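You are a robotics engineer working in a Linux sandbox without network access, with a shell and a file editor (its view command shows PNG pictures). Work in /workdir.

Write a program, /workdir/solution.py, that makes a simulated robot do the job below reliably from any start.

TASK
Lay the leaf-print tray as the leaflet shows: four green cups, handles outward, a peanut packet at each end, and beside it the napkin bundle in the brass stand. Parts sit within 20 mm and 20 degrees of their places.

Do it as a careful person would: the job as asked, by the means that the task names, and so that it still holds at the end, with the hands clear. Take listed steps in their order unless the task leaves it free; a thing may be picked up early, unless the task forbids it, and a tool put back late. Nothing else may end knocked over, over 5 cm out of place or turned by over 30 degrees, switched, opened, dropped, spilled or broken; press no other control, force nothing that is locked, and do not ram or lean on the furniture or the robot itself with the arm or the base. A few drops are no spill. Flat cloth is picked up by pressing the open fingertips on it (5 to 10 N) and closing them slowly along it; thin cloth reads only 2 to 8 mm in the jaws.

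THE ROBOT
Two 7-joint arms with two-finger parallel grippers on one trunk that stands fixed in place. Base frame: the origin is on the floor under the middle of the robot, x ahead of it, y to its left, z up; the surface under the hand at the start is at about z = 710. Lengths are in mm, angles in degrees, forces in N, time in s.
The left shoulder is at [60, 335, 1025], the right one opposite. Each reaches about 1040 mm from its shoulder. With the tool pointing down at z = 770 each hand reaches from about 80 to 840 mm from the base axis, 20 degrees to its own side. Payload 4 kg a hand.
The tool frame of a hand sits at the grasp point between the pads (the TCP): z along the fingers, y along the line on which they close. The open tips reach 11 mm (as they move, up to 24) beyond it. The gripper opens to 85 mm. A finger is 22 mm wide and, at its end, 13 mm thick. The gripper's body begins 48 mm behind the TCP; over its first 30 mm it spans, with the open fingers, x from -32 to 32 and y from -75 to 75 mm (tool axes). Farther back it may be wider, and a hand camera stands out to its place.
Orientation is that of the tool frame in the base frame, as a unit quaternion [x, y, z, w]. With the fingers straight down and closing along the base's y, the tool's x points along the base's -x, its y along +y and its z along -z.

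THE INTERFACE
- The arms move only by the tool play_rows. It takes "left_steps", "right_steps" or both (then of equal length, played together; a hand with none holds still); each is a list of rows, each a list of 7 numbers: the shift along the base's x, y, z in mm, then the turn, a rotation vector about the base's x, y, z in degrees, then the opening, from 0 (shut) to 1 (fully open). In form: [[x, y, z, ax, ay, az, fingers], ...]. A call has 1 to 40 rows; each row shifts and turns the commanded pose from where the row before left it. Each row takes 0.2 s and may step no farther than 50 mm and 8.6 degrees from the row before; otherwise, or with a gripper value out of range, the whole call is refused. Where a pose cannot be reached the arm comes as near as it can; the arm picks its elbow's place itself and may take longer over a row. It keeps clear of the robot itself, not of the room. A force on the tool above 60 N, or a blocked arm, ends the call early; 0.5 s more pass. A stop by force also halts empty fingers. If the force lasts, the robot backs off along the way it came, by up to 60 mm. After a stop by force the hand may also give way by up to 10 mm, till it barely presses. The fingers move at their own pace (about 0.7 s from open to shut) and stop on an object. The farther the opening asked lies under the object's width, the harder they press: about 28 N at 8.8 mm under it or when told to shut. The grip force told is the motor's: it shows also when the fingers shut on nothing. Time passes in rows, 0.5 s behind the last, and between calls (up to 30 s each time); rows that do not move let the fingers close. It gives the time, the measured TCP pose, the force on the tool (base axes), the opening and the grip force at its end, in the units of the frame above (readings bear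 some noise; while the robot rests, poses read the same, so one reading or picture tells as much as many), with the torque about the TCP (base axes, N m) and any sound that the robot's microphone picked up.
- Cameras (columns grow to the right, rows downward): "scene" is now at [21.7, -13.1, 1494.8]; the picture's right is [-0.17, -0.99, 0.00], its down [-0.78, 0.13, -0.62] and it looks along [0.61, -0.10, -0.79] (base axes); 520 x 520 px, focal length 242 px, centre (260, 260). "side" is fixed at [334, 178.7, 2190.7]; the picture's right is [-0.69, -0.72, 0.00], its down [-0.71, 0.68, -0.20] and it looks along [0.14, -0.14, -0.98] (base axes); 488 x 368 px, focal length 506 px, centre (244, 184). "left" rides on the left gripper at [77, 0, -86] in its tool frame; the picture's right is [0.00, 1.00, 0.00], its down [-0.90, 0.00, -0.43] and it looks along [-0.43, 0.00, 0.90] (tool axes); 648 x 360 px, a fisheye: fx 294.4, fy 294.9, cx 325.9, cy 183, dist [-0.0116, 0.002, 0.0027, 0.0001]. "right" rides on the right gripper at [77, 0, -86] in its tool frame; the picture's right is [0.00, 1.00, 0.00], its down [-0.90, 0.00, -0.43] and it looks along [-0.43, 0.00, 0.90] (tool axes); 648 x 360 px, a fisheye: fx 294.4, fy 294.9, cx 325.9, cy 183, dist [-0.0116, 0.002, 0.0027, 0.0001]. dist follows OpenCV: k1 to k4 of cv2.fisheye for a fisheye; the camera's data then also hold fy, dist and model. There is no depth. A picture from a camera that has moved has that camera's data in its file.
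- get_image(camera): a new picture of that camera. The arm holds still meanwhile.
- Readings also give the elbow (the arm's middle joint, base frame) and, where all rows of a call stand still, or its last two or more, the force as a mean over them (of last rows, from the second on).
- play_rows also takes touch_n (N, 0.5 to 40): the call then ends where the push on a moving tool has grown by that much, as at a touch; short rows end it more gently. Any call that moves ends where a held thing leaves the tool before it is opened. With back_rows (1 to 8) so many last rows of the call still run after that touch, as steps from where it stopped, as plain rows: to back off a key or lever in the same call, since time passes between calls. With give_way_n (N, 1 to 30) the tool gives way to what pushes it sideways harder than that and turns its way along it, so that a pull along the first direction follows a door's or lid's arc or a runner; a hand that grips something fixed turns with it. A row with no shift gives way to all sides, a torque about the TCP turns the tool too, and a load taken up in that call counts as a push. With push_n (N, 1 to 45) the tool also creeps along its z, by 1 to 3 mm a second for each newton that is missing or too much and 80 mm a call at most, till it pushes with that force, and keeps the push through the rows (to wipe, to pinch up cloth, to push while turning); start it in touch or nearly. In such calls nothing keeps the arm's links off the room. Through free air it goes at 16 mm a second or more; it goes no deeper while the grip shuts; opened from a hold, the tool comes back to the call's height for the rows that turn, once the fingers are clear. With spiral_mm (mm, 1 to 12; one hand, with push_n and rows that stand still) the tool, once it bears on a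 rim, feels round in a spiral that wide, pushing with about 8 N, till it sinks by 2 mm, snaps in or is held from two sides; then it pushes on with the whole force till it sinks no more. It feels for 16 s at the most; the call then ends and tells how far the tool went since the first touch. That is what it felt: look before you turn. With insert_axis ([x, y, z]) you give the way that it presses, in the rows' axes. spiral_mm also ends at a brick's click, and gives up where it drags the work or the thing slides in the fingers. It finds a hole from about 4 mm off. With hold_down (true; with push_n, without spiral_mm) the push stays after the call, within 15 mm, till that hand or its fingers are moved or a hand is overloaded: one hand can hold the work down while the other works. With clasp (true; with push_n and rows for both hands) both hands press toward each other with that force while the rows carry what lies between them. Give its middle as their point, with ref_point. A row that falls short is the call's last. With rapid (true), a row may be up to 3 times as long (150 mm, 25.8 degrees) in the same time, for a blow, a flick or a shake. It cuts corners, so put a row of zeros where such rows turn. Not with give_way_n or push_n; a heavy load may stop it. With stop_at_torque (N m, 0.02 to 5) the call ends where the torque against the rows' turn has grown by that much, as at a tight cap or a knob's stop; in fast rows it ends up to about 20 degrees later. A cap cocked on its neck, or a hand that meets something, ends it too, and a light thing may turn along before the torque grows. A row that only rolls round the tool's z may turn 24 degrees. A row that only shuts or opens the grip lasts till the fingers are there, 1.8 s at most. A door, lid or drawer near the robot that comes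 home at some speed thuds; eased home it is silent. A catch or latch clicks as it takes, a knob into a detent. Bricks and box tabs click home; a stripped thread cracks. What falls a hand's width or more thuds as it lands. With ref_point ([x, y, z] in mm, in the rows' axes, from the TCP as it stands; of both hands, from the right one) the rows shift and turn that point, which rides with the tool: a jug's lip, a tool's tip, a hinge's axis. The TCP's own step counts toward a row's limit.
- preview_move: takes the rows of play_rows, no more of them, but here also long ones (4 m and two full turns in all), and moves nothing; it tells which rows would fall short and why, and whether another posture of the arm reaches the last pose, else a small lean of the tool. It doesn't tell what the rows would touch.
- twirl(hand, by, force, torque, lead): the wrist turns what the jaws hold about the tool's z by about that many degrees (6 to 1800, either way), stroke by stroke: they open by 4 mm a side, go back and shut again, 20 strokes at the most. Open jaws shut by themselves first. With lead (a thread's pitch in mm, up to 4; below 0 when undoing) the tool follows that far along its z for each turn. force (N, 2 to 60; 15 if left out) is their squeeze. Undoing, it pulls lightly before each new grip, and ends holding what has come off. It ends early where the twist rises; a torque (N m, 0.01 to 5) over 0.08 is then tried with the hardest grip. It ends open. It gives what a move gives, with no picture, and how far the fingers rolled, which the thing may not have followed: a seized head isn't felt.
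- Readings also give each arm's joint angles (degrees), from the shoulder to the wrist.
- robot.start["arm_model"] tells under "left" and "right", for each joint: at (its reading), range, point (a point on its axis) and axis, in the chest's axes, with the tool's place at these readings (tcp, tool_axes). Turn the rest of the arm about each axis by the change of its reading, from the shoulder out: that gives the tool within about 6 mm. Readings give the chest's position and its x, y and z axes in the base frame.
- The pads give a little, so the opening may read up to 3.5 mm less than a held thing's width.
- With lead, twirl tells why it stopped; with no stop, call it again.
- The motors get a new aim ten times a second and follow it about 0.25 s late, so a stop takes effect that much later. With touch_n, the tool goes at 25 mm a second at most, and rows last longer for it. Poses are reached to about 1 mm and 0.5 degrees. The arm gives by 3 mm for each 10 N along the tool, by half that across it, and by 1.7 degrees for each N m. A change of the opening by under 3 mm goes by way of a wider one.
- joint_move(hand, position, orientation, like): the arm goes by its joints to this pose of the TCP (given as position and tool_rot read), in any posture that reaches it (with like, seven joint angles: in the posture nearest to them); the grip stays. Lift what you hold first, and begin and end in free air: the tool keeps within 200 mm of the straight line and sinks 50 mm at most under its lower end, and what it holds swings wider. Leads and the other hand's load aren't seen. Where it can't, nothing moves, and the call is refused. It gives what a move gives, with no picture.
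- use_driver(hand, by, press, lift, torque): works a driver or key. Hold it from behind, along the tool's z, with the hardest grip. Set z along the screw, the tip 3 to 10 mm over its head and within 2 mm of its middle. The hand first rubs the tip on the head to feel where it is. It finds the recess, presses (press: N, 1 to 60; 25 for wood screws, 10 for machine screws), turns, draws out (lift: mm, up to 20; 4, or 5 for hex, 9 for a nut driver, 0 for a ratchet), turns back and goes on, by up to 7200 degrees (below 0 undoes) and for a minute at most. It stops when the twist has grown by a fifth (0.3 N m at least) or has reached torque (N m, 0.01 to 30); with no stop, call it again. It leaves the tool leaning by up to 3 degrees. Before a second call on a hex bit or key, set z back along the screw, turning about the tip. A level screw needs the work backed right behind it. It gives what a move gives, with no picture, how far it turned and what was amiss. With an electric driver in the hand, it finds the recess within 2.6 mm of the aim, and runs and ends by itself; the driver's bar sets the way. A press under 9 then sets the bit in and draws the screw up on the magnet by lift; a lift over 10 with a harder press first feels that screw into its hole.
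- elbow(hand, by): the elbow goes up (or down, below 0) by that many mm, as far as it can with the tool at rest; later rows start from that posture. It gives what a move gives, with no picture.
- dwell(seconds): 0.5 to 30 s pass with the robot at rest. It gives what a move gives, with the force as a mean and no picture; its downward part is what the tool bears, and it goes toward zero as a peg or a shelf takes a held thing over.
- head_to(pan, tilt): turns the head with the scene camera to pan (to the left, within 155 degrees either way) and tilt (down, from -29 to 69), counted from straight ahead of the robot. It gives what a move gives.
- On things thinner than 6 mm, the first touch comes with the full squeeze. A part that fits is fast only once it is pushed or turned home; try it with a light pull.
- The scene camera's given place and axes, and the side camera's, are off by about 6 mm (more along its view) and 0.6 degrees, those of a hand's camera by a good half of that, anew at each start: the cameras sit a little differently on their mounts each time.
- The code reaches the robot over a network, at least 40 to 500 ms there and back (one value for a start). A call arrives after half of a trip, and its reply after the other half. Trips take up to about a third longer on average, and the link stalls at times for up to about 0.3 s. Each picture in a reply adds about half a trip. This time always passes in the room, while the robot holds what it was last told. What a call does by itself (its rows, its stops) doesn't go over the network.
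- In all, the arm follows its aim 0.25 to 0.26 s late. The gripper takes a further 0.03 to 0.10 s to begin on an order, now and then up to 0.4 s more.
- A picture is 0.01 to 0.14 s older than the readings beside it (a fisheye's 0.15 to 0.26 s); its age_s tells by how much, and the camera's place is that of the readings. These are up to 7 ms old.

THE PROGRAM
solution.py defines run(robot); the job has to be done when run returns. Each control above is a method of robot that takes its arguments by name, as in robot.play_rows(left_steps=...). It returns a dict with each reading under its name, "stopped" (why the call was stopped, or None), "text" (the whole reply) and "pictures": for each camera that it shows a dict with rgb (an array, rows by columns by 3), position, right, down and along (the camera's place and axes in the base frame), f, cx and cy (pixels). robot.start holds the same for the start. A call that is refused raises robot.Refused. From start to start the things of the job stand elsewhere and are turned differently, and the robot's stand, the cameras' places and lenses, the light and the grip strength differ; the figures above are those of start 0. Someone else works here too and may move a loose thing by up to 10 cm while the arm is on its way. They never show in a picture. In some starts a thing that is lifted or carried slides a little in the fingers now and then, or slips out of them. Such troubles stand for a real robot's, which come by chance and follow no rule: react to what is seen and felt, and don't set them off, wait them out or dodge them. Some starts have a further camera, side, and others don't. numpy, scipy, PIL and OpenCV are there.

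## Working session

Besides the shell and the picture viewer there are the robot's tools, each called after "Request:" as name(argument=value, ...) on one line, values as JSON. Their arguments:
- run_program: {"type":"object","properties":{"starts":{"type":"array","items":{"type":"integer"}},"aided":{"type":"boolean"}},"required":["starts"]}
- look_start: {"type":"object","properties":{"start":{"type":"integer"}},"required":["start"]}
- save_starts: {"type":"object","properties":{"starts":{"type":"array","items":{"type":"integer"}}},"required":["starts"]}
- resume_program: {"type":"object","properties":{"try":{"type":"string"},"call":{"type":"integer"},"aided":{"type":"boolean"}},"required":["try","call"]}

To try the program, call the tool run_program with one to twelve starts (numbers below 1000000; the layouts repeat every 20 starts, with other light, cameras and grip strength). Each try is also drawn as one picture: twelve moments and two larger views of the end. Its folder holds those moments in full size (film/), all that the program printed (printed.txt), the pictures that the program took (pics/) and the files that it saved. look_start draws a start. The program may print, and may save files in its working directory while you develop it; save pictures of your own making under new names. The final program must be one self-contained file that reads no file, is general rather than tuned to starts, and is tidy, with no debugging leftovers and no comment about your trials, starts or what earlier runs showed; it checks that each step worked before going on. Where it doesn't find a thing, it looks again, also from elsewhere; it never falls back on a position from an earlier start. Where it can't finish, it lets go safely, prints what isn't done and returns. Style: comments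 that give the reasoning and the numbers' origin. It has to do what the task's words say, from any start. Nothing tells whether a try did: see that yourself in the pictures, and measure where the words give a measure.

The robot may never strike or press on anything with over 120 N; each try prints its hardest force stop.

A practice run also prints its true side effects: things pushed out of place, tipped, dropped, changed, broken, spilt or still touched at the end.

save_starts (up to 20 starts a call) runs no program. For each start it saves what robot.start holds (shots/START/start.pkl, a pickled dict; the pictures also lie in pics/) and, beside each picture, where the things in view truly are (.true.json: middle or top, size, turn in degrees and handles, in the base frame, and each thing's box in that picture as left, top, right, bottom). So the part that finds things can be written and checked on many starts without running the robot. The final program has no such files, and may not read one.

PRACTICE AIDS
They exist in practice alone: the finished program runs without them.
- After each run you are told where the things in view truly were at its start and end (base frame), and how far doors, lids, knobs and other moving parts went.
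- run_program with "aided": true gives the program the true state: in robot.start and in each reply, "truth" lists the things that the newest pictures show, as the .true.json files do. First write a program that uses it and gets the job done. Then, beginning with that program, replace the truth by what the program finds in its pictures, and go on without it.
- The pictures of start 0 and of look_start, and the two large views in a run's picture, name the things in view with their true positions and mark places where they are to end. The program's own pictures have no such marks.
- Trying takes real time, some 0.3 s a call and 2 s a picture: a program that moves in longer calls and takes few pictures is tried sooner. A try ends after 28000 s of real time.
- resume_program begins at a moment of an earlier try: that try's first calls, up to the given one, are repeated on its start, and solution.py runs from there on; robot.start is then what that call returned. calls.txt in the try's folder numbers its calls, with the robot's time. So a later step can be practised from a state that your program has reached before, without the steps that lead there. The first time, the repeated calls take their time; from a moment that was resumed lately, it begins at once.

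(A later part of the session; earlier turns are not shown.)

```bash
cd /workdir; ls; ls runs | tail; wc -l src/*.py dev/wrap.py; cat src/a_head.py src/b_shapes.py
```

```text
dev
pics
runs
shots
solution.py
src
start0
tmp
007_start4
007_start7
008_start14
009_start21
009_start22
009_start25
009_start27
009_start29
009_start31
010_start1
   95 src/a_head.py
  162 src/b_shapes.py
  352 src/c_vision.py
  144 src/d_arms.py
  262 src/e_plan.py
  379 src/f_job.py
   80 dev/wrap.py
 1474 total
"""Lays the leaf-print tray as its leaflet shows: cups, stand, napkin bundle, packets.

The hand cameras find the things by fitting the outlines of small shape models to their pictures.
A planner picks a grasp that is in reach and clear of the neighbours both where a part is and where
it is to go; if there is none, the part is first set down on the board, turned as needed. After each
move the program looks again and goes on from what it sees.

Lengths are in mm, angles in degrees. A pose is a 4 x 4 matrix in the base frame.
"""
import functools
import itertools
import math

import cv2
import numpy as np
from scipy.optimize import least_squares
from scipy.spatial.transform import Rotation

# ----------------------------------------------------------------------------------------------
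# Poses
# ----------------------------------------------------------------------------------------------

X, Y, Z = np.eye(3)


def unit(v):
    return v / (np.linalg.norm(v, axis=-1, keepdims=True) + 1e-9)


def ramp(x, zero, one):
    """Rises from 0 at `zero` to 1 at `one`."""
    return np.clip((x - zero) / (one - zero), 0, 1)


def wrap(angle):
    return (angle + 180) % 360 - 180


def turn(rotation_vector):
    return Rotation.from_rotvec(rotation_vector, degrees=True).as_matrix()


def turn_between(a, b):
    """The rotation vector, in base axes, that turns pose a into pose b."""
    return Rotation.from_matrix(b[:3, :3] @ a[:3, :3].T).as_rotvec(degrees=True)


def pose(position=(0, 0, 0), rotation=np.eye(3)):
    T = np.eye(4)
    T[:3, :3], T[:3, 3] = rotation, position
    return T


def shifted(T, by):
    return pose(by) @ T


def apply(T, points):
    return np.asarray(points, float) @ T[:3, :3].T + T[:3, 3]


def local(T, points):
    """Base points in the frame of pose T."""
    return (points - T[:3, 3]) @ T[:3, :3]


def upright(T):
    return pose(T[:3, 3], turn(yaw_of(T) * Z))


def between(a, b, share):
    return pose(a[:3, 3] + share * (b[:3, 3] - a[:3, 3]), turn(share * turn_between(a, b)) @ a[:3, :3])


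def yaw_of(T):
    return math.degrees(math.atan2(T[1, 0] - T[0, 1], T[0, 0] + T[1, 1]))


def tilt_of(T):
    return math.degrees(math.acos(np.clip(T[2, 2], -1, 1)))


def gap(a, b):
    """How far apart two poses are: distance and angle."""
    return np.linalg.norm(a[:3, 3] - b[:3, 3]), np.linalg.norm(turn_between(a, b))


def grid(xs, ys, zs):
    return np.array(list(itertools.product(xs, ys, zs)), float)


def circle(radius, z):
    a = np.radians(np.arange(0, 360, 10))
    return np.c_[radius * np.cos(a), radius * np.sin(a), np.full(len(a), z)]


# ----------------------------------------------------------------------------------------------
# The things. Sizes are measured on the things themselves. Each has its origin in the middle of
# its underside, z up.
# ----------------------------------------------------------------------------------------------

TABLE_Z = 710        # given with the robot; parts are set down by touch, so it need not be exact
BOARD_TOP = 8        # the board's thickness
TRAY_FLOOR = 3       # the tray's floor above its foot, which stands on a 1 mm placemat

# Middle line of a cup's handle, a 6 mm tube on the cup's +x side.
HANDLE = np.array([(29, 0, 51), (35, 0, 52), (40, 0, 50), (44, 0, 46), (46, 0, 38), (45, 0, 30),
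                   (41, 0, 24), (35, 0, 19), (28, 0, 17)], float)


def arch(y):
    """Edge of one of the stand's two plates: half an ellipse on the 3 mm base."""
    a = np.radians(np.arange(0, 181, 12))
    return np.c_[62 * np.cos(a), np.full(len(a), y), 3 + 65 * np.sin(a)]


def rounded(half_x, half_y, radius, z):
    ring = circle(radius, z)
    return ring + np.sign(ring + 1e-6) * (half_x - radius, half_y - radius, 0)


# How a thing looks: convex patches (colour, corner points, normal if it shows from one side only).
# Later patches cover earlier ones.
LOOKS = {
    'cup': [('green', np.r_[circle(26, 3), circle(27.5, 58)], None),
            ('white', circle(29.8, 63), Z)],
    'packet': [('red', np.r_[grid((-57.5, 57.5), (-27, 27), (9.5,)),
                             grid((-36, 36), (-17, 17), (1, 18))], None),
               ('white', np.r_[grid((7, 42), (-26.5, 26.5), (10,)),
                               grid((7, 42), (-14, 14), (17,))], Z)],
    'stand': [('brass', grid((-66, 66), (-19, 19), (0, 3)), None),
              ('brass', np.r_[arch(-12.5), arch(-10)], None),
              ('brass', np.r_[arch(12.5), arch(10)], None)],
    'bundle': [('white', grid((-57.5, 57.5), (-7.5, 7.5), (0, 105)), None),
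               ('green', grid((-14, 14), (-7.5, 7.5), (105,)), Z),
               ('green', grid((-14, 14), (7.5,), (0, 105)), Y),
               ('green', grid((-14, 14), (-7.5,), (0, 105)), -Y)],
    'tray': [('print', rounded(97.5, 172.5, 60, 14.5), None)],
    'board': [('wood', grid((-95, 95), (-265, 265), (BOARD_TOP - 1.5,)), None)],
}
CORNERS = {kind: np.concatenate([p[1] for p in patches]) for kind, patches in LOOKS.items()}
MIDDLE = {kind: (p.min(0) + p.max(0)) / 2 for kind, p in CORNERS.items()}

FLAT = ('tray', 'board')

# The room a thing takes: boxes (lowest corner, highest corner, radius of the upright edges).
SOLIDS = {
    'cup': [((-29, -29, 0), (29, 29, 63), 29), ((25, -4, 14), (49, 4, 55), 0)],
    'packet': [((-57.5, -27, 0), (57.5, 27, 19), 0)],
    'stand': [((-66, -19, 0), (66, 19, 3), 0)] + [
        ((-x, -12.5, 0), (x, 12.5, z), 0) for x, z in ((61, 26), (53, 46), (39, 60), (21, 68))],
    'bundle': [((-57.5, -7.5, 0), (57.5, 7.5, 105), 0)],
    # The rails on the board that hold the bundle.
    'board': [((-42, -2, 0), (42, 32, 34), 0)],
    # The hands have no business beyond the placemat's left end, where the 239 mm leaflet leans back
    # on its easel, nor among the tea things farther out on the right.
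    'tray': [((x, 222, 0), (300, 650, z), 0) for x, z in ((0, 90), (50, 170), (95, 245))] + [
        ((-30, -800, 0), (400, -410, 130), 0)],
}


def plan_distance(points, half, radius):
    """How far points lie outside a rounded rectangle about the origin, seen from above."""
    x, y = abs(points[..., 0]) - half[0] + radius, abs(points[..., 1]) - half[1] + radius
    return np.hypot(np.maximum(x, 0), np.maximum(y, 0)) + np.minimum(np.maximum(x, y), 0) - radius


class Thing:
    def __init__(self, kind, T, quality=0.0):
        self.kind, self.T, self.quality = kind, T, quality
        self.handle_known = False

    @property
    def middle(self):
        return apply(self.T, MIDDLE[self.kind])

    @property
    def corners(self):
        return apply(self.T, CORNERS[self.kind])

    def distance(self, points):
        """How far points lie outside the thing; negative inside it."""
        points, least = local(self.T, points), np.inf
        for low, high, radius in SOLIDS[self.kind]:
            p, half = points - np.add(low, high) / 2, np.subtract(high, low) / 2
            side, top = plan_distance(p, half, radius), abs(p[..., 2]) - half[2]
            least = np.minimum(least, np.hypot(np.maximum(side, 0), np.maximum(top, 0))
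                               + np.minimum(np.maximum(side, top), 0))
        return least

    def __repr__(self):
        x, y, z = self.T[:3, 3]
        return (f'{self.kind} at ({x:.0f}, {y:.0f}, {z:.0f}), turned {yaw_of(self.T):.0f}, '
                f'leaning {tilt_of(self.T):.0f}')


# ----------------------------------------------------------------------------------------------
# The hand's shape, in tool axes
# ----------------------------------------------------------------------------------------------

FULL_OPENING = 85
CAMERA = np.array([77., 0, -86])   # the hand camera's place
CAMERA_LEAN = 25.5                 # it looks back at the fingers by this angle


def tip_reach(opening):
    """How far the fingertips reach beyond the TCP: they swing on 57.5 mm links, from 11 to 24."""
    return math.sqrt(57.5 ** 2 - (opening / 2 - 5.5) ** 2) - 33


def finger_blocks(opening):
    """Convex blocks, each given by its corners, that hold the fingers and their links."""
    y, z = opening / 2, tip_reach(opening)
    one = [grid((-11, 11), (y, y + 8), (z - 7, z)),                  # the pad's end
           grid((-11, 11), (y, y + 13), (z - 33, z - 7)),            # the finger
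           grid((-15, 15), (y + 1, y + 16), (z - 50, z - 33)),       # its knuckle
           grid((-10, 10), (y + 16, y + 31), (z - 56, z - 44)),      # the spur behind that
           np.stack([grid((-19, 19), (5, 21), (-80,)),               # the inner link
                     grid((-19, 19), (y + 1, y + 16), (z - 42,))], 1).reshape(-1, 3),
           grid((-9, 9), (60, 75), (-93, -33))]                      # the outer link, which stays out
    return one + [block * (1, -1, 1) for block in one]


BODY_BLOCKS = [grid((-32, 32), (-24, 24), (-62, -48)),      # palm
               grid((-32, 32), (-42, 42), (-82, -62)),
               grid((-54, 40), (-42, 42), (-142, -82)),     # motor
               grid((40, 98), (-22, 22), (-125, -80)),      # camera
               grid((40, 82), (-46, 46), (-165, -138)),     # its bracket
               grid((-42, 42), (-42, 42), (-300, -142))]    # wrist



def skin(block, spacing):
    """Points all over the faces of a block that is given by its eight corners."""
    corners = block.reshape(2, 2, 2, 3)
    sizes = [np.linalg.norm(np.diff(corners, axis=axis), axis=-1).max() for axis in range(3)]
    shares = grid(*(np.linspace(0, 1, math.ceil(size / spacing) + 1) for size in sizes))
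    shares = shares[(shares % 1 == 0).any(1)]
    weights = np.stack([1 - shares, shares], -1)
    return np.einsum('ni,nj,nk,ijkl->nl', weights[:, 0], weights[:, 1], weights[:, 2], corners)


@functools.cache
def hand_points(width, opening):
    """Points on a hand that is open by `opening`, and on its tips once it has shut to `width`."""
    tips = grid((-11, 11), np.outer((-1, 1), (width / 2, width / 2 + 8)).ravel(), (tip_reach(width),))
    return np.concatenate([tips] + [skin(block, 10) for block in finger_blocks(opening)]
                          + [skin(block, 20) for block in BODY_BLOCKS])


@functools.cache
def part_points(kind):
    """Points on a part."""
    points = [skin(grid(*zip(low, high)), 10) for low, high, radius in SOLIDS[kind] if not radius]
    points += [circle(radius, z) for low, high, radius in SOLIDS[kind] if radius
               for z in np.linspace(low[2], high[2], 5)]
    return np.concatenate(points)
```

```bash
cd /workdir; cat src/c_vision.py
```

```text
# ----------------------------------------------------------------------------------------------
# Seeing
# ----------------------------------------------------------------------------------------------

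SEEN = 0.37          # a thing's outline matches by 0.45 to 0.8 where it is, by under 0.3 elsewhere
HANDLE_SEEN = 0.15   # a handle in view scores 0.2 to 0.7


def white_of(rgb):
    """The placemat's colour, as the reference for white: it is the largest pale area in view."""
    pixels = rgb.reshape(-1, 3)
    paleness = pixels.min(1)
    return np.median(pixels[paleness >= np.percentile(paleness, 96)], 0) + 1.0


def colour_maps(rgb):
    """How well each pixel fits each colour, 0 to 1.

    The limits lie between the colours as measured on the things, against the placemat's white.
    As (log red/green, log blue/green): table (0.42, -0.66), board (0.31, -0.44), china and paper
    (0.1, -0.15), green glaze (-0.2, -0.5), packet (1.1, -0.3), brass (0.2 to 0.6, -0.9 to -1.9).
    """
    log = np.log(cv2.GaussianBlur(rgb, (0, 0), 0.7) + 0.005)
    a, b, light = log[..., 0] - log[..., 1], log[..., 2] - log[..., 1], log.max(2)
    red = ramp(a, 0.6, 0.8) * ramp(b, -0.75, -0.55) * ramp(light, -1.1, -0.8)
    brass = ramp(b + 0.9 * a, -0.45, -0.65) * ramp(a, -0.05, 0.08)
    return {
        'white': ramp(b - a, -0.58, -0.42) * ramp(a, -0.2, -0.1) * ramp(light, -1.9, -1.5),
        'green': ramp(a + 0.4 * b, -0.04, -0.14) * ramp(a, 0.14, 0.04) * ramp(light, -2.5, -2.1),
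        'glaze': ramp(a + 0.4 * b, -0.1, -0.25) * ramp(a, 0.02, -0.15) * ramp(log[..., 1], -1.5, -0.7),
        'red': red,
        'brass': brass,
        'wood': ramp(a, 0.1, 0.2) * ramp(light, -1.0, -0.5) * (1 - red) * (1 - brass),
        'print': 1 - ramp(b, -0.16, -0.08) * ramp(light, -0.9, -0.6),
    }


class View:
    """A hand camera's picture, with its colours and its fisheye geometry."""

    def __init__(self, picture, white, mount_error, tool, opening):
        self.picture = picture
        self.centre = np.array([picture['cx'], picture['cy']])
        self.focal = np.array([picture['f'], picture['fy']])
        self.mount(mount_error)
        self.rgb = (picture['rgb'] / white).astype(np.float32)
        self.colours = colour_maps(self.rgb)
        # The lens shows nothing beyond 325 px from the centre, and the fingers hide their part.
        self.clear = np.zeros(self.rgb.shape[:2], np.uint8)
        cv2.circle(self.clear, tuple(self.centre.astype(int)), 312, 1, -1)
        self.clear[[0, 1, -2, -1]] = 0
        for block in finger_blocks(opening) + [grid((-16, 16), (-30, 30), (-70, -48))]:
            self.blot(self.clear, apply(tool, block), 5)

    def mount(self, error):
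        """Places the camera, given its mount's error: shift and turn in its own axes."""
        axes = np.array([self.picture[k] for k in ('right', 'down', 'along')]).T
        self.origin = self.picture['position'] + axes @ error[:3]
        self.axes = axes @ turn(error[3:])

    def distortion(self, angle):
        return np.polyval([*self.picture['dist'][::-1], 1], angle ** 2)

    def project(self, points):
        p = (points - self.origin) @ self.axes
        off = np.hypot(p[..., 0], p[..., 1]) + 1e-9
        angle = np.arctan2(off, p[..., 2])
        return self.centre + self.focal * p[..., :2] * (angle * self.distortion(angle) / off)[..., None]

    def rays(self, pixels):
        q = (pixels - self.centre) / self.focal
        off = angle = np.linalg.norm(q, axis=-1, keepdims=True) + 1e-9
        for _ in range(5):
            angle = off / self.distortion(angle)
        return np.concatenate([q / off * np.sin(angle), np.cos(angle)], -1) @ self.axes.T

    def blot(self, mask, points, margin):
        hull = cv2.convexHull(np.clip(self.project(points), -2000, 2000).round().astype(np.int32))
        cv2.fillConvexPoly(mask, hull, 0)
        cv2.polylines(mask, [hull], True, 0, 2 * margin)

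    def clear_for(self, thing, others):
        """Where `thing` can show: the clear part of the picture less what stands before it."""
        mask = self.clear.copy()
        distance = np.linalg.norm(thing.middle - self.origin)
        for other in others:
            nearer = np.linalg.norm(other.middle - self.origin) < distance
            itself = other.kind == thing.kind and np.linalg.norm(other.middle - thing.middle) < 25
            if not itself and other.kind not in FLAT and (nearer or thing.kind in FLAT):
                self.blot(mask, other.corners, 2)
        return mask


def sample(image, pixels):
    """The image's values at a two-dimensional array of pixel places; 0 outside it."""
    return cv2.remap(image, pixels.astype(np.float32), None, cv2.INTER_LINEAR)


def plan_points(centre, half, step, z):
    """A level grid of points about `centre`; its rows run along x, its columns along y."""
    x, y = (c + np.arange(-h, h + 1, step) for c, h in zip(centre, half))
    return np.stack(np.broadcast_arrays(x[:, None], y[None], z), -1).astype(float)


def calibrate(views, tray):
    """The error of a camera's mount, from the tray's print seen with the hand turned differently.

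    The pictures are laid onto the tray's floor, where corners of the print are easy to follow from
    one to the next. The mount is right when all rays to a corner meet in one point. Returns None
    if too few corners are found.
    """
    level = TABLE_Z + 1 + TRAY_FLOOR
    floor = plan_points(tray.T[:2, 3], (130, 210), 1, level)
    plans = []
    for view in views:
        grey = np.log(sample(view.rgb[..., 1], view.project(floor)) + 0.05)
        detail = cv2.GaussianBlur(grey, (0, 0), 1) - cv2.GaussianBlur(grey, (0, 0), 6)
        plans.append(np.clip(128 + 110 * detail, 0, 255).astype(np.uint8))
    corners = cv2.goodFeaturesToTrack(plans[0], 500, 0.03, 6)
    pixels, seen = [], []
    for view, plan in zip(views, plans):
        there, found, _ = cv2.calcOpticalFlowPyrLK(plans[0], plan, corners, None, maxLevel=2)
        back = cv2.calcOpticalFlowPyrLK(plan, plans[0], there, None, maxLevel=2)[0]
        pixels.append(view.project(floor[0, 0] + there[:, 0, 1:] * X + there[:, 0, :1] * Y))
        seen.append((found[:, 0] > 0) & (np.linalg.norm(back - corners, axis=2)[:, 0] < 0.3)
                    & (np.linalg.norm(there - corners, axis=2)[:, 0] < 15)
                    & (sample(cv2.erode(view.clear, np.ones((15, 15))), pixels[-1][None])[0] > 0))
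    keep = np.sum(seen, 0) >= 3
    if keep.sum() < 30:
        return None
    pixels, seen = np.array(pixels)[:, keep], np.array(seen)[:, keep]
    places = floor[0, 0] + corners[keep, 0, 1:] * X + corners[keep, 0, :1] * Y
    on_floor = plan_distance(local(tray.T, places), (97.5, 172.5), 60) < -30

    def misses(error):
        for view in views:
            view.mount(error)
        rays = np.array([view.rays(p) for view, p in zip(views, pixels)])
        across = (np.eye(3) - rays[..., None] * rays[..., None, :]) * seen[..., None, None]
        pulls = sum(m @ view.origin for m, view in zip(across, views))
        points = np.linalg.solve(across.sum(0), pulls[..., None])[..., 0]
        miss = np.array([view.project(points) for view in views]) - pixels
        # Rays alone tell little about a shift along the view; the floor's known height does. The
        # last terms say that the error is about as small as stated: 3 mm and 0.3 degrees.
        return np.r_[miss[seen].ravel(), 0.1 * (points[on_floor, 2] - level), error[:3] / 10, error[3:]]

    error = least_squares(misses, np.zeros(6), loss='cauchy', f_scale=0.3).x
    misses(error)
    return error


def outlines(thing, view):
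    """Yields the outline of each patch as the camera sees it: colour, points, outward normals."""
    ahead = unit(unit(thing.corners - view.origin).sum(0))
    side = unit(np.cross(ahead, (0.6, 0.8, 0)))
    axes = np.array([side, np.cross(ahead, side), ahead]).T
    distance = np.linalg.norm(thing.middle - view.origin)

    def flat(points):
        p = (points - view.origin) @ axes
        return (p[:, :2] / np.maximum(p[:, 2:], 1) * distance).astype(np.float32)

    shown = []
    for colour, corners, normal in LOOKS[thing.kind]:
        corners = apply(thing.T, corners)
        if normal is None or thing.T[:3, :3] @ normal @ unit(view.origin - corners.mean(0)) > 0.12:
            hull = corners[cv2.convexHull(flat(corners), returnPoints=False)[:, 0]]
            # Each edge spans a plane with the camera; the patch lies on one side of all of them.
            normals = unit(np.cross(hull - view.origin, np.roll(hull, -1, 0) - hull))
            normals *= np.sign(normals @ (view.origin - hull.mean(0)))[:, None]
            shown.append((colour, hull, normals))
    for i, (colour, hull, normals) in enumerate(shown):
        edges = np.roll(hull, -1, 0) - hull
        lengths = np.linalg.norm(np.roll(flat(hull), -1, 0) - flat(hull), axis=1) + 1e-6
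        ends = np.cumsum(lengths)
        at = np.linspace(0, ends[-1], int(np.clip(ends[-1] / 3, 12, 200)), endpoint=False)
        edge = np.searchsorted(ends, at)
        points = hull[edge] + edges[edge] * (1 - (ends[edge] - at) / lengths[edge])[:, None]
        free = np.ones(len(points), bool)
        for j, (other_colour, _, planes) in enumerate(shown):
            if j > i or (j < i and other_colour == colour):
                free &= ((points - view.origin) @ planes.T).max(1) > 1
        if free.any():
            yield colour, points[free], normals[edge][free]


def edges_near(view, mask, colour, points, normals, reach):
    """Colour edges on short lines across an outline: their offsets in px and their strengths.

    An edge counts if the patch's colour lies inside it, and more so if it does not lie outside.
    """
    start = view.project(points)
    per_mm = view.project(points + normals) - start
    scale = np.linalg.norm(per_mm, axis=1)
    steps = np.arange(-reach - 2, reach + 3)
    line = start[:, None] + (per_mm / scale[:, None])[:, None] * steps[:, None]
    rgb, fits, clear = (sample(image, line) for image in (view.rgb, view.colours[colour], mask))
    change = np.linalg.norm(rgb[:, 2:] - rgb[:, :-2], axis=2)
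    before, here, after = change[:, :-2], change[:, 1:-1], change[:, 2:]
    offsets = steps[2:-2] + np.clip((after - before) / (2 * (2 * here - before - after) + 1e-6), -1, 1)
    contrast = np.tanh(here / (0.25 * np.linalg.norm(rgb[:, 2:-2], axis=2) + 0.03))
    strengths = (contrast * (here >= before) * (here > after) * clear[:, 2:-2]
                 * fits[:, :-4] * (1 - 0.75 * fits[:, 4:]))
    return offsets, strengths, scale, clear[:, reach + 2] > 0


def match(thing, view, mask):
    """The share of the outline that can show in this view, and the share of that which does."""
    found, shows = [np.zeros(0)], [np.zeros(0, bool)]
    for colour, points, normals in outlines(thing, view):
        offsets, strengths, scale, clear = edges_near(view, mask, colour, points, normals, 6)
        slack = 1 + scale[:, None]   # a pixel for the picture and a millimetre for the model
        found.append((strengths * np.exp(-0.5 * (offsets / slack) ** 2)).max(1))
        shows.append(clear)
    found, shows = np.concatenate(found), np.concatenate(shows)
    return shows.sum() / max(len(shows), 1), found[shows].sum() / max(shows.sum(), 1)


def fit(thing, views, others, doubt, search=8, axes=np.eye(3)):
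    """Moves a thing's model until its outlines lie on the colour edges of the views.

    `doubt` says how far the first guess may be off: along and about the given axes. The edges are
    sought within `search` mm at first and then ever nearer, so that the pose is found from afar
    but ends up resting on the right edges alone. Returns a new Thing, with its match as quality.
    """
    views = [view for view in views if sample(view.clear, view.project(thing.corners)[None]).any()] or views[:1]
    masks = [view.clear_for(thing, others) for view in views]
    now = Thing(thing.kind, thing.T)
    axes = np.kron(np.eye(2), axes)
    stiffness = axes @ np.diag(6 / np.square(doubt)) @ axes.T   # 6: neighbouring edge points err together
    for width in np.geomspace(search, 1.0, 8):
        middle = now.middle
        normal_matrix = stiffness.copy()
        pull = stiffness @ np.r_[thing.middle - middle, turn_between(now.T, thing.T)]
        for view, mask in zip(views, masks):
            pixels = max(width * view.focal[0] / np.linalg.norm(middle - view.origin), 1.2)
            for colour, points, normals in outlines(now, view):
                offsets, strengths, scale, _ = edges_near(view, mask, colour, points, normals,
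                                                          int(2.5 * pixels) + 1)
                odds = strengths ** 2 * np.exp(-0.5 * (offsets / pixels) ** 2)
                total = odds.sum(1)
                miss = (odds * offsets).sum(1) / (total + 1e-9) / scale
                weight = total / (total + 0.15) * np.minimum(scale, 1.5) ** 2 / width
                rates = np.c_[normals, np.radians(np.cross(points - middle, normals))]
                normal_matrix += rates.T @ (rates * weight[:, None])
                pull += rates.T @ (miss * weight)
        step = np.linalg.solve(normal_matrix, pull)
        now.T = pose(middle + step[:3], turn(step[3:])) @ shifted(now.T, -middle)
    shares, matches = np.array([match(now, view, mask) for view, mask in zip(views, masks)]).T
    # Too little in view is no evidence: it takes a third of an outline at least.
    now.quality = shares @ matches / max(shares.sum(), 0.35)
    return now


def handle_scores(cup, views, others, angles):
    """The evidence that a bar of green glaze stands out from a cup, for each of several turns of it."""
    turns = cup.T[:3, :3] @ turn(angles[:, None] * Z)
    points = cup.T[:3, 3] + HANDLE[1:-1] @ turns.transpose(0, 2, 1)
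    along = unit(HANDLE[2:] - HANDLE[:-2]) @ turns.transpose(0, 2, 1)
    score, shown = np.zeros(len(angles)), np.zeros(len(angles))
    for view in views:
        sight = unit(view.origin - points)
        way = local(cup.T, points + sight * np.arange(4, 90, 4)[:, None, None, None])
        hidden = ((np.hypot(way[..., 0], way[..., 1]) < 30) & (way[..., 2] < 64)).any(0)
        across, sideways = np.cross(along, sight), turns[:, None, :, 1]
        across = unit(across + 0.3 * sideways * np.sign((across * sideways).sum(2, keepdims=True)))
        pixels = view.project(points)
        glaze = sample(view.colours['glaze'], pixels)
        flanks = [sample(view.colours['glaze'], view.project(points + side * across)) for side in (-6, 6)]
        weight = ~hidden * sample(view.clear_for(cup, others), pixels) * (np.arange(7, 0, -1) / 4)
        weight *= np.linalg.norm(view.project(points + across) - pixels, axis=2)   # near views tell more
        bar = glaze - 0.5 * np.maximum(*flanks) - 0.3 * np.minimum(*flanks)
        score += (weight * (bar - 0.3 * (1 - sample(view.colours['green'], pixels)))).mean(1)
        shown += weight.mean(1)
    return score / (shown + 0.5)


def find_handle(cup, views, others):
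    """Turns a cup about its axis to where its handle shows. A known one stays unless it is seen elsewhere."""
    angles = np.arange(-180, 180, 3.0)
    score = handle_scores(cup, views, others, angles)
    score = (np.roll(score, 1) + 2 * score + np.roll(score, -1)) / 4
    best = np.argmax(score + 0.25 * cup.handle_known * np.exp(-(angles / 25) ** 2))
    if score[best] > HANDLE_SEEN or not cup.handle_known:
        cup.T = cup.T @ pose(rotation=turn(angles[best] * Z))
        cup.handle_known = score[best] > HANDLE_SEEN


def refine(thing, views, others):
    """Fits a rough guess. A thing that comes out nearly level is taken to stand level."""
    level = (10, 10, 3, 0.01, 0.01, 10)
    if thing.kind in FLAT:
        return fit(fit(thing, views, others, (30, 30, 1, 0.01, 0.01, 8), 20), views, others, level)
    for _ in range(2):
        thing = fit(thing, views, others, (10, 10, 5, 12, 12, 15))
        if thing.quality < SEEN / 2:
            return thing
    if tilt_of(thing.T) < 6:
        thing = fit(Thing(thing.kind, upright(thing.T)), views, others, level, 4)
    return thing


# How each kind of thing may rest, as a turn from upright.
RESTS = {'cup': [0 * X], 'packet': [0 * X], 'stand': [0 * X], 'bundle': [0 * X], 'tray': [0 * X], 'board': [0 * X]}


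def guesses(kind, rest, views, centre, count):
    """Likely poses of a thing that rests in the given way, from its colours seen from above.

    The pictures are laid onto the level of the thing's top and searched with a stencil of it.
    """
    step = 8 if kind in FLAT else 3
    lying = turn(rest)
    corners, middle = CORNERS[kind] @ lying.T, MIDDLE[kind] @ lying.T
    lift = TABLE_Z + (0 if kind in FLAT else BOARD_TOP - 2 - corners[:, 2].min())
    level = lift + (middle[2] if kind == 'stand' else corners[:, 2].max())
    points = plan_points(centre, (420, 600), step, level)
    patches = [(colour, c @ lying.T - middle) for colour, c, normal in LOOKS[kind]
               if normal is None or (lying @ normal)[2] > 0.5]
    pixels = [view.project(points) for view in views]
    clear = [sample(view.clear, p) for view, p in zip(views, pixels)]
    plans = {colour: sum(sample(view.colours[colour], p) * c for view, p, c in zip(views, pixels, clear))
             / np.maximum(sum(clear), 1).astype(np.float32) for colour, _ in patches}
    half = int(np.linalg.norm((corners - middle)[:, :2], axis=1).max() / step) + 4
    upright_cup = kind == 'cup' and not rest.any()
    yaws = [0] if upright_cup else range(-90, 90, 5) if kind in FLAT else range(-180, 180, 12)
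    scores = []
    for yaw in yaws:
        labels = np.zeros((2 * half + 1, 2 * half + 1), np.uint8)
        for colour, c in patches:
            cells = (c @ turn(yaw * Z).T)[:, 1::-1] / step + half
            cv2.fillConvexPoly(labels, cv2.convexHull(cells.round().astype(np.int32)),
                               1 + list(plans).index(colour))
        score = 0
        for label in np.unique(labels)[1:]:
            inside = labels == label
            outside = (cv2.dilate(inside.astype(np.uint8), np.ones((7, 7))) > 0) & ~inside
            stencil = inside / inside.sum() - 0.7 * outside / outside.sum()
            score = score + cv2.filter2D(list(plans.values())[label - 1], -1, stencil)
        if upright_cup:   # its green wall shows beside its white mouth
            score *= ramp(cv2.filter2D(plans['green'], -1, outside / outside.sum()), -0.02, 0.08)
        scores.append(score)
    best, which = np.max(scores, 0), np.argmax(scores, 0)
    for _ in range(count):
        i, j = np.unravel_index(best.argmax(), best.shape)
        if best[i, j] < 0.12:
            return
        spin = turn(yaws[which[i, j]] * Z)
        origin = points[i, j] - spin @ middle
        yield Thing(kind, pose((origin[0], origin[1], lift), spin @ lying), best[i, j])
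        cv2.circle(best, (int(j), int(i)), 30 // step, -1, -1)
```

```bash
cd /workdir; cat src/d_arms.py src/e_plan.py
```

```text
# ----------------------------------------------------------------------------------------------
# The arms
# ----------------------------------------------------------------------------------------------

SIDES = {'left': 1, 'right': -1}
# Link lengths from the arm model: shoulder to elbow, elbow to wrist, wrist to TCP.
UPPER_ARM, FOREARM, HAND = 420.8, 314.4, 309.5
# The wrist can be 243 to 735 mm from the shoulder; the elbow is kept off both its ends.
NEAR, FAR = 270, 722


def shoulder(hand):
    return np.array([60, 335 * SIDES[hand], 1025.0])


def pointing(bearing, pitch):
    """The tool's axes when it leans `pitch` from straight down toward `bearing`, camera on top."""
    return turn(bearing * Z) @ turn(-pitch * Y) @ np.diag([1., -1, -1])


def postures(hand, tools):
    """Joint angles with the elbow straight up, for an array of tool poses, and the arm's stretch.

    The wrist has two solutions; they come along the first axis, joint 6 positive, then negative.
    """
    to_wrist = tools[..., :3, 3] - HAND * tools[..., :3, 2] - shoulder(hand)
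    stretch = np.linalg.norm(to_wrist, axis=-1)
    d = np.clip(stretch, UPPER_ARM - FOREARM + 1, UPPER_ARM + FOREARM - 1)
    bearing = np.arctan2(to_wrist[..., 1], to_wrist[..., 0])
    lift = (np.arccos(to_wrist[..., 2] / stretch)
            - np.arccos((UPPER_ARM ** 2 + d ** 2 - FOREARM ** 2) / (2 * UPPER_ARM * d)))
    bend = np.pi - np.arccos((UPPER_ARM ** 2 + FOREARM ** 2 - d ** 2) / (2 * UPPER_ARM * FOREARM))
    forearm = Rotation.from_euler('ZY', np.c_[bearing.ravel(), (lift + bend).ravel()]).as_matrix()
    m = np.swapaxes(forearm.reshape(d.shape + (3, 3)), -1, -2) @ tools[..., :3, :3] * (-1, -1, 1)
    side, solutions = SIDES[hand], []
    for s in (1, -1):
        solutions.append(np.stack([
            -side * bearing, lift, 0 * lift, bend,
            side * np.arctan2(s * m[..., 1, 2], s * m[..., 0, 2]),
            s * np.arccos(np.clip(m[..., 2, 2], -1, 1)),
            side * np.arctan2(s * m[..., 2, 1], -s * m[..., 2, 0])], -1))
    return np.degrees(solutions), stretch


def strain(hand, paths):
    """How awkward paths of tool poses (path, step, 4, 4) are for an arm; infinite out of reach.

    Also returns the posture to begin each in. Along a path the wrist either keeps to one of its
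    solutions or bends straight through from one to the other.
    """
    joints, stretch = postures(hand, paths)
    straight = np.where(abs(joints[0, ..., 4:5]) <= 90, joints[0], joints[1])
    joints = np.concatenate([joints, straight[None]])
    roll, bend, twist = joints[..., 4], joints[..., 5], joints[..., 6]
    swing = (abs(np.diff(roll)) + abs(np.diff(twist))).max(-1, initial=0)
    cost = (ramp(np.maximum(abs(roll), abs(twist)), 110, 170).max(-1) + ramp(swing, 40, 120)
            + ramp(abs(bend), 90, 112).max(-1) + ramp(stretch, FAR - 30, FAR).max(-1)
            + ramp(stretch, NEAR + 80, NEAR).max(-1) + 0.2 * abs(roll).mean(-1) / 90)
    # The wrist's joints end at 175, 117 and 175 degrees.
    limits = ((abs(roll) > 168) | (abs(bend) > 112) | (abs(twist) > 168) | (abs(joints[..., 0]) > 100)
              | (stretch < NEAR) | (stretch > FAR)).any(-1) | (swing > 170)
    cost[limits] = np.inf
    which = cost.argmin(0)
    return cost.min(0), joints[which, np.arange(len(paths)), 0]


def reaches(hand, tool):
    return np.isfinite(strain(hand, tool[None, None])[0][0])


def rows_between(a, b, opening, step):
    """Rows along the straight way from pose a to b, eased at both ends so that nothing swings."""
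    shift, rotation = b[:3, 3] - a[:3, 3], turn_between(a, b)
    # A row may turn 8.6 degrees; slow rows turn slowly too.
    count = max(np.linalg.norm(shift) / step, np.linalg.norm(rotation) / min(7, step))
    shares = np.ones(max(1, math.ceil(count)))
    if step > 10:
        shares = np.r_[0.25, 0.6, shares[1:], 0.6, 0.25]
    return [[*map(float, shift * s), *map(float, rotation * s), opening / FULL_OPENING]
            for s in shares / shares.sum()]


class Arms:
    """Moves the arms and keeps their latest readings."""

    def __init__(self, robot):
        self.robot = robot
        self.readings = robot.start
        self.opening = dict.fromkeys(SIDES, FULL_OPENING)   # as last ordered

    def tool(self, hand):
        return pose(self.readings[hand + '_position'],
                    Rotation.from_quat(self.readings[hand + '_tool_rot']).as_matrix())

    def width(self, hand):
        return self.readings[hand + '_gripper_width']

    def play(self, hand, rows, **options):
        """Plays rows, 40 to a call. Returns why they were stopped, or None."""
        for first in range(0, len(rows), 40):
            self.readings = self.robot.play_rows(**{hand + '_steps': rows[first:first + 40]}, **options)
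            if self.readings['stopped']:
                return self.readings['stopped']
        return None

    def still(self, hand, count):
        return [[0.0] * 6 + [self.opening[hand] / FULL_OPENING]] * count

    def go(self, hand, *way, step=35):
        """Moves straight from pose to pose and lets the arm settle. Returns why it stopped, or None."""
        rows = []
        for a, b in zip((self.tool(hand),) + way, way):
            rows += rows_between(a, b, self.opening[hand], step)
        return self.play(hand, rows + self.still(hand, 2))

    def feel(self, hand, target, force, step):
        """Moves slowly toward a pose; stops at a touch. Returns why it stopped, or None."""
        rows = rows_between(self.tool(hand), target, self.opening[hand], step)
        return self.play(hand, rows, touch_n=force)

    def can_follow(self, hand, way):
        """Whether the arm, from its present posture, reaches every pose on a way."""
        rows = []
        for a, b in zip([self.tool(hand)] + way, way):
            rows.append([*map(float, b[:3, 3] - a[:3, 3]), *map(float, turn_between(a, b)), 1.0])
        return 'fall short' not in self.robot.preview_move(**{hand + '_steps': rows})['text']

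    def swing(self, hand, target, posture=None):
        """Takes an empty hand to a pose in free air by its joints, in a known good posture."""
        if posture is None:
            posture = strain(hand, target[None, None])[1][0]
        try:
            self.readings = self.robot.joint_move(
                hand=hand, position=target[:3, 3].tolist(), like=posture.tolist(),
                orientation=Rotation.from_matrix(target[:3, :3]).as_quat().tolist())
        except self.robot.Refused:
            return False
        return not self.readings['stopped']

    def set_fingers(self, hand, opening):
        self.opening[hand] = float(np.clip(opening, 0, FULL_OPENING))
        return self.play(hand, self.still(hand, 3))


# ----------------------------------------------------------------------------------------------
# Planning
# ----------------------------------------------------------------------------------------------

SAFE_Z = TABLE_Z + 215   # a joint move may sink 50 mm; from here it stays well over the bundle
GRIP_WIDTH = {'cup': 58, 'packet': 54, 'stand': 25, 'bundle': 15}
# The least by which the fingers open beyond that. The stand waits close beside the bundle.
PLAY = {'cup': 10, 'packet': 10, 'stand': 7, 'bundle': 10}


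@functools.cache
def grasps(kind):
    """The tool poses, in a part's own frame, that can hold it, and a cost for each.

    The fingers always close level. Steep, deep and central grasps cost least; the others are there
    for far places, which the hand reaches only when it leans, and for narrow ones.
    """
    width, pitches = GRIP_WIDTH[kind], (-15, 0, 12, 24, 33, 42, 50, 58)
    # Each contact: a point between the pads, how far the fingertips pass it, and the cost of that.
    if kind == 'cup':
        contacts = [((0, 0, 59), depth, cost) for depth, cost in ((24, 0), (16, 0.3))]
    elif kind == 'packet':
        contacts = [((x, 0, z), None, (x / 36) ** 2 / 2 + cost) for x in (-36, -24, -12, 0, 12, 24, 36)
                    for z, cost in ((2.5, 0), (5.5, 1))]
    elif kind == 'stand':
        contacts = [((x, 0, 3 + 65 * math.sqrt(1 - (x / 62) ** 2)), depth, (x / 30) ** 2 + cost)
                    for x in (-36, -24, -12, 0, 12, 24, 36) for depth, cost in ((28, 0), (21, 0.4), (14, 1.2))]
    else:
        contacts = [((x, 0, 105), 28, (x / 30) ** 2) for x in (-30, -15, 0, 15)]
    tools, costs = [], []
    for bearing, pitch, (point, depth, cost) in itertools.product(
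            range(0, 360, 15 if kind == 'cup' else 180), pitches, contacts):
        axes = pointing(bearing, pitch)
        if depth is None:   # on a flat packet the point is the pads' lowest corner
            tcp = point + 11 * np.sign(pitch) * axes[:, 0] - tip_reach(width) * axes[:, 2]
        else:
            tcp = point + (depth - tip_reach(width)) * axes[:, 2]
        tools.append(pose(tcp, axes))
        costs.append(cost + (pitch / 60) ** 2 / 2)
    tools, costs = np.array(tools), np.array(costs)
    own = Thing(kind, pose()).distance(carried(tools, hand_points(width, width + 12)[8:])).min(1)
    return tools[own > 4], costs[own > 4]


def carried(poses, points):
    """The same points at each of several poses."""
    return points @ np.swapaxes(poses[:, :3, :3], 1, 2) + poses[:, None, :3, 3]


def at_height(tools, z):
    tools = tools.copy()
    tools[..., 2, 3] = z
    return tools


class Scene:
    """What is known of the table."""

    def __init__(self):
        self.tray = self.board = None
        self.parts = []

    @property
    def things(self):
        return [thing for thing in (self.tray, self.board, *self.parts) if thing]

    def of_kind(self, kind):
        return [part for part in self.parts if part.kind == kind]

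    def in_stand(self, bundle):
        """Whether the bundle stands in the stand's slot, down on its base and near its middle."""
        return any((abs(local(stand.T, bundle.T[:3, 3]) - 3 * Z) < (12, 7, 7)).all() and tilt_of(bundle.T) < 12
                   for stand in self.of_kind('stand'))

    def ground(self, points):
        """The height of the table, the board or the tray under each point."""
        board = plan_distance(local(self.board.T, points), (95, 265), 0)
        tray = plan_distance(local(self.tray.T, points), (97.5, 172.5), 60)
        # The tray's floor curves up over its last 23 mm to a rim 14 mm higher.
        return TABLE_Z + np.maximum(BOARD_TOP * ramp(board, 3, 1),
                                    (1 + TRAY_FLOOR + 14 * ramp(tray, -23, 0) ** 1.5) * ramp(tray, 4, 2))

    def room(self, points, without, ground=4):
        """The least distance of each row of points from all things but those in `without`.

        Heights are known better than places, so height over the ground counts `ground` times.
        """
        least = np.full(points.shape[:-1], 99.0)
        low = points[..., 2] < TABLE_Z + 50
        if ground:
            least[low] = ground * (points[low][:, 2] - self.ground(points[low]))
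        for thing in self.things:
            near = points[..., 2] < TABLE_Z + 30 + max(high[2] for _, high, _ in SOLIDS[thing.kind])
            if thing.kind != 'tray':
                near &= abs(points[..., 0] - thing.T[0, 3]) < 140
                near &= abs(points[..., 1] - thing.T[1, 3]) < 140
            if thing not in without:
                least[near] = np.minimum(least[near], thing.distance(points[near]))
        return least.min(-1)

    def hand_room(self, part, tools, wider=0):
        width = GRIP_WIDTH[part.kind]
        return self.room(carried(tools, hand_points(width, width + PLAY[part.kind] + wider)), [part])

    def resting(self, kind, T):
        """Pose T, moved up or down till the part rests on the ground."""
        points = apply(T, part_points(kind))
        return shifted(T, Z * (self.ground(points) - points[:, 2]).max())

    def free_spots(self, part):
        """The roomiest places on the board to set a part down."""
        spots = apply(self.board.T, grid(range(-45, 46, 15), range(-210, 211, 15), (BOARD_TOP,)))
        room = self.room(spots[:, None] + 10 * Z, [part], ground=0)
        worth = np.minimum(room, 95) - 0.05 * np.linalg.norm(spots - part.T[:3, 3], axis=1)
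        while worth.max() > 25:
            spot = spots[worth.argmax()]
            yield spot
            worth[np.linalg.norm(spots - spot, axis=1) < 70] = 0


class Move:
    """One pick and place: which hand takes the part how, and where it sets it down."""

    def __init__(self, part, start, goal, hand, index, posture, cost):
        self.part, self.start, self.goal, self.hand = part, start, goal, hand
        self.index, self.posture, self.cost = index, posture, cost
        self.grasp = grasps(part.kind)[0][index]


def cheapest(moves):
    return min(filter(None, moves), key=lambda move: move.cost, default=None)


class Planner:
    """Finds moves. The hand comes and goes straight up and down, so only its lowest poses can be tight."""

    def __init__(self, scene, hand_costs):
        self.scene, self.hand_costs = scene, hand_costs
        self.failed = []   # moves that did not work out
        self.least_room = 2

    def tightness(self, part, T, wanted=True):
        """A cost for each grasp of a part at pose T, infinite if the hand has too little room."""
        tools = T @ grasps(part.kind)[0]
        wanted = wanted & (tools[:, 2, 2] < -0.4)
        room = np.full(len(tools), -99.0)
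        room[wanted] = self.scene.hand_room(part, tools[wanted])
        return np.where(room > self.least_room, 3 * (np.maximum(12 - room, 0) / 10) ** 2, np.inf)

    def is_free(self, part, T, margin):
        """Whether a part would have room at pose T. The stand and the bundle belong together."""
        without = [part] + (self.scene.of_kind('stand') if part.kind == 'bundle' else [])
        return self.scene.room(apply(T, part_points(part.kind)), without, ground=0) > margin

    def move(self, part, start, goal, costs):
        """The best move from start to goal, given what each grasp costs at the two ends."""
        tools, own_costs = grasps(part.kind)
        indices = np.flatnonzero(np.isfinite(costs))
        if not len(indices):
            return None
        way = [start] + [shifted(between(start, goal, s), 90 * Z) for s in np.linspace(0, 1, 7)] + [goal]
        paths = np.array(way) @ tools[indices, None]
        paths = np.concatenate([at_height(paths[:, :1], SAFE_Z), paths, at_height(paths[:, -1:], SAFE_Z)], 1)
        moves = []
        for hand, hand_cost in self.hand_costs.items():
            total, posture = strain(hand, paths)
            total += hand_cost + (costs + own_costs)[indices]
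            for old in self.failed:
                if old.hand == hand and old.part.kind == part.kind and gap(old.start, start)[0] < 15:
                    total += 2 * (np.linalg.norm(tools[indices, :3, :3] - old.grasp[:3, :3], axis=(1, 2)) < 0.1)
            best = total.argmin()
            if np.isfinite(total[best]):
                moves.append(Move(part, start, goal, hand, indices[best], posture[best], total[best]))
        return cheapest(moves)

    def plan(self, parts, goals):
        """The first move of the best way to bring one of the parts to one of the goals (pose, cost)."""
        plans = []
        for part in parts:
            pick = self.tightness(part, part.T)
            ends = [(T, cost + self.tightness(part, T)) for T, cost in goals if self.is_free(part, T, 3)]
            plans.append((part, pick, ends))
        best = cheapest(self.move(part, part.T, T, pick + end) for part, pick, ends in plans for T, end in ends)
        # A second grasp costs as much as a rather tight or strained direct move.
        if not best or best.cost > 4.5:
            best = cheapest([best] + [self.regrasp(*plan) for plan in plans])
        return best

    def stops(self, part):
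        """For each free spot, the poses in which a part could be set down there."""
        if part.kind == 'bundle':   # it stands safely only between its rails
            yield [self.scene.board.T @ pose((0, 15, BOARD_TOP), turn(yaw * Z)) for yaw in (0, 180)]
            return
        for spot in itertools.islice(self.scene.free_spots(part), 4):
            poses = (pose(spot, turn(yaw * Z)) for yaw in range(0, 360, 20))
            yield [T for T in poses if self.is_free(part, T, 15)]

    def regrasp(self, part, pick, ends):
        """The best move to a stop on the board from which the part can go on to a goal."""
        ends = sorted(ends, key=lambda end: np.min(end[1]))[:4]
        wanted = np.isfinite([pick] + [end for _, end in ends]).any(0)
        best = None
        for poses in self.stops(part) if ends else ():
            for stop in poses:
                there = self.tightness(part, stop, wanted)
                first = self.move(part, part.T, stop, pick + there)
                second = first and cheapest(self.move(part, stop, T, there + end) for T, end in ends)
                if second:
                    first.cost += second.cost + 2
                    best = cheapest([best, first])
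            if best and best.cost < 5:
                break
        return best

    def aside(self, part):
        """The best move that takes a part out of the way."""
        pick = self.tightness(part, part.T)
        return cheapest(self.move(part, part.T, T, pick + self.tightness(part, T, np.isfinite(pick)))
                        for poses in self.stops(part) for T in poses if gap(T, part.T)[0] > 70)

    def carry(self, move):
        """The tool's poses over the start and over the goal, as low as leaves 14 mm of room between."""
        part, width = move.part, GRIP_WIDTH[move.part.kind]
        load = np.r_[hand_points(width, width), local(move.grasp, part_points(part.kind))]
        ways = [at_height(np.array([move.start, move.goal]), TABLE_Z + height) @ move.grasp
                for height in range(40, 170, 10)]
        rooms = [self.scene.room(carried(np.array([between(*way, s) for s in np.linspace(0, 1, 25)]), load),
                                 [part], ground=1).min() for way in ways]
        return ways[np.minimum(rooms, 14).argmax()]


# The places, measured on the leaflet's picture from above, in the tray's frame: x across the tray,
# away from the robot, and y along it, to the left. They come in the leaflet's order; the far cups
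# go first so that the hand need not reach over the near ones.
STEPS = [('cup', [(42, 39, 0), (42, -39, 0)]),
         ('cup', [(-42, 39, 180), (-42, -39, 180)]),
         ('stand', [(0, -264, 0)]),
         ('bundle', [(0, -264, 0)]),
         ('packet', [(0, 114, 0), (0, -114, 0)])]


def place_pose(scene, kind, place):
    x, y, yaw = place
    return scene.resting(kind, upright(scene.tray.T) @ pose((x, y, 0), turn(yaw * Z)))


def goals_for(scene, kind, place):
    """The poses (pose, cost) in which a part may be let go at a place."""
    if kind == 'bundle':
        stand = scene.of_kind('stand')[0]
        return [(upright(stand.T) @ pose(3 * Z, turn(yaw * Z)), 0) for yaw in (0, 180)]
    T = place_pose(scene, kind, place)
    if kind == 'stand':
        return [(T @ pose(rotation=turn(yaw * Z)), 0) for yaw in (0, 180)]
    if kind == 'packet':
        # The hand's outer links stand out over the cups. Tipping the packet a little away from
        # them lifts the links clear; let go, it settles by a few millimetres.
        poses = [shifted(scene.resting(kind, T @ pose(rotation=turn(-np.sign(place[1]) * tip * X))), lift * Z)
                 for tip, lift in ((0, 0), (8, 2), (15, 3), (15, 7), (21, 5), (21, 10))]
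        return [(goal, (goal[2, 3] - T[2, 3]) / 10) for goal in poses]
    return [(T, 0)]
```

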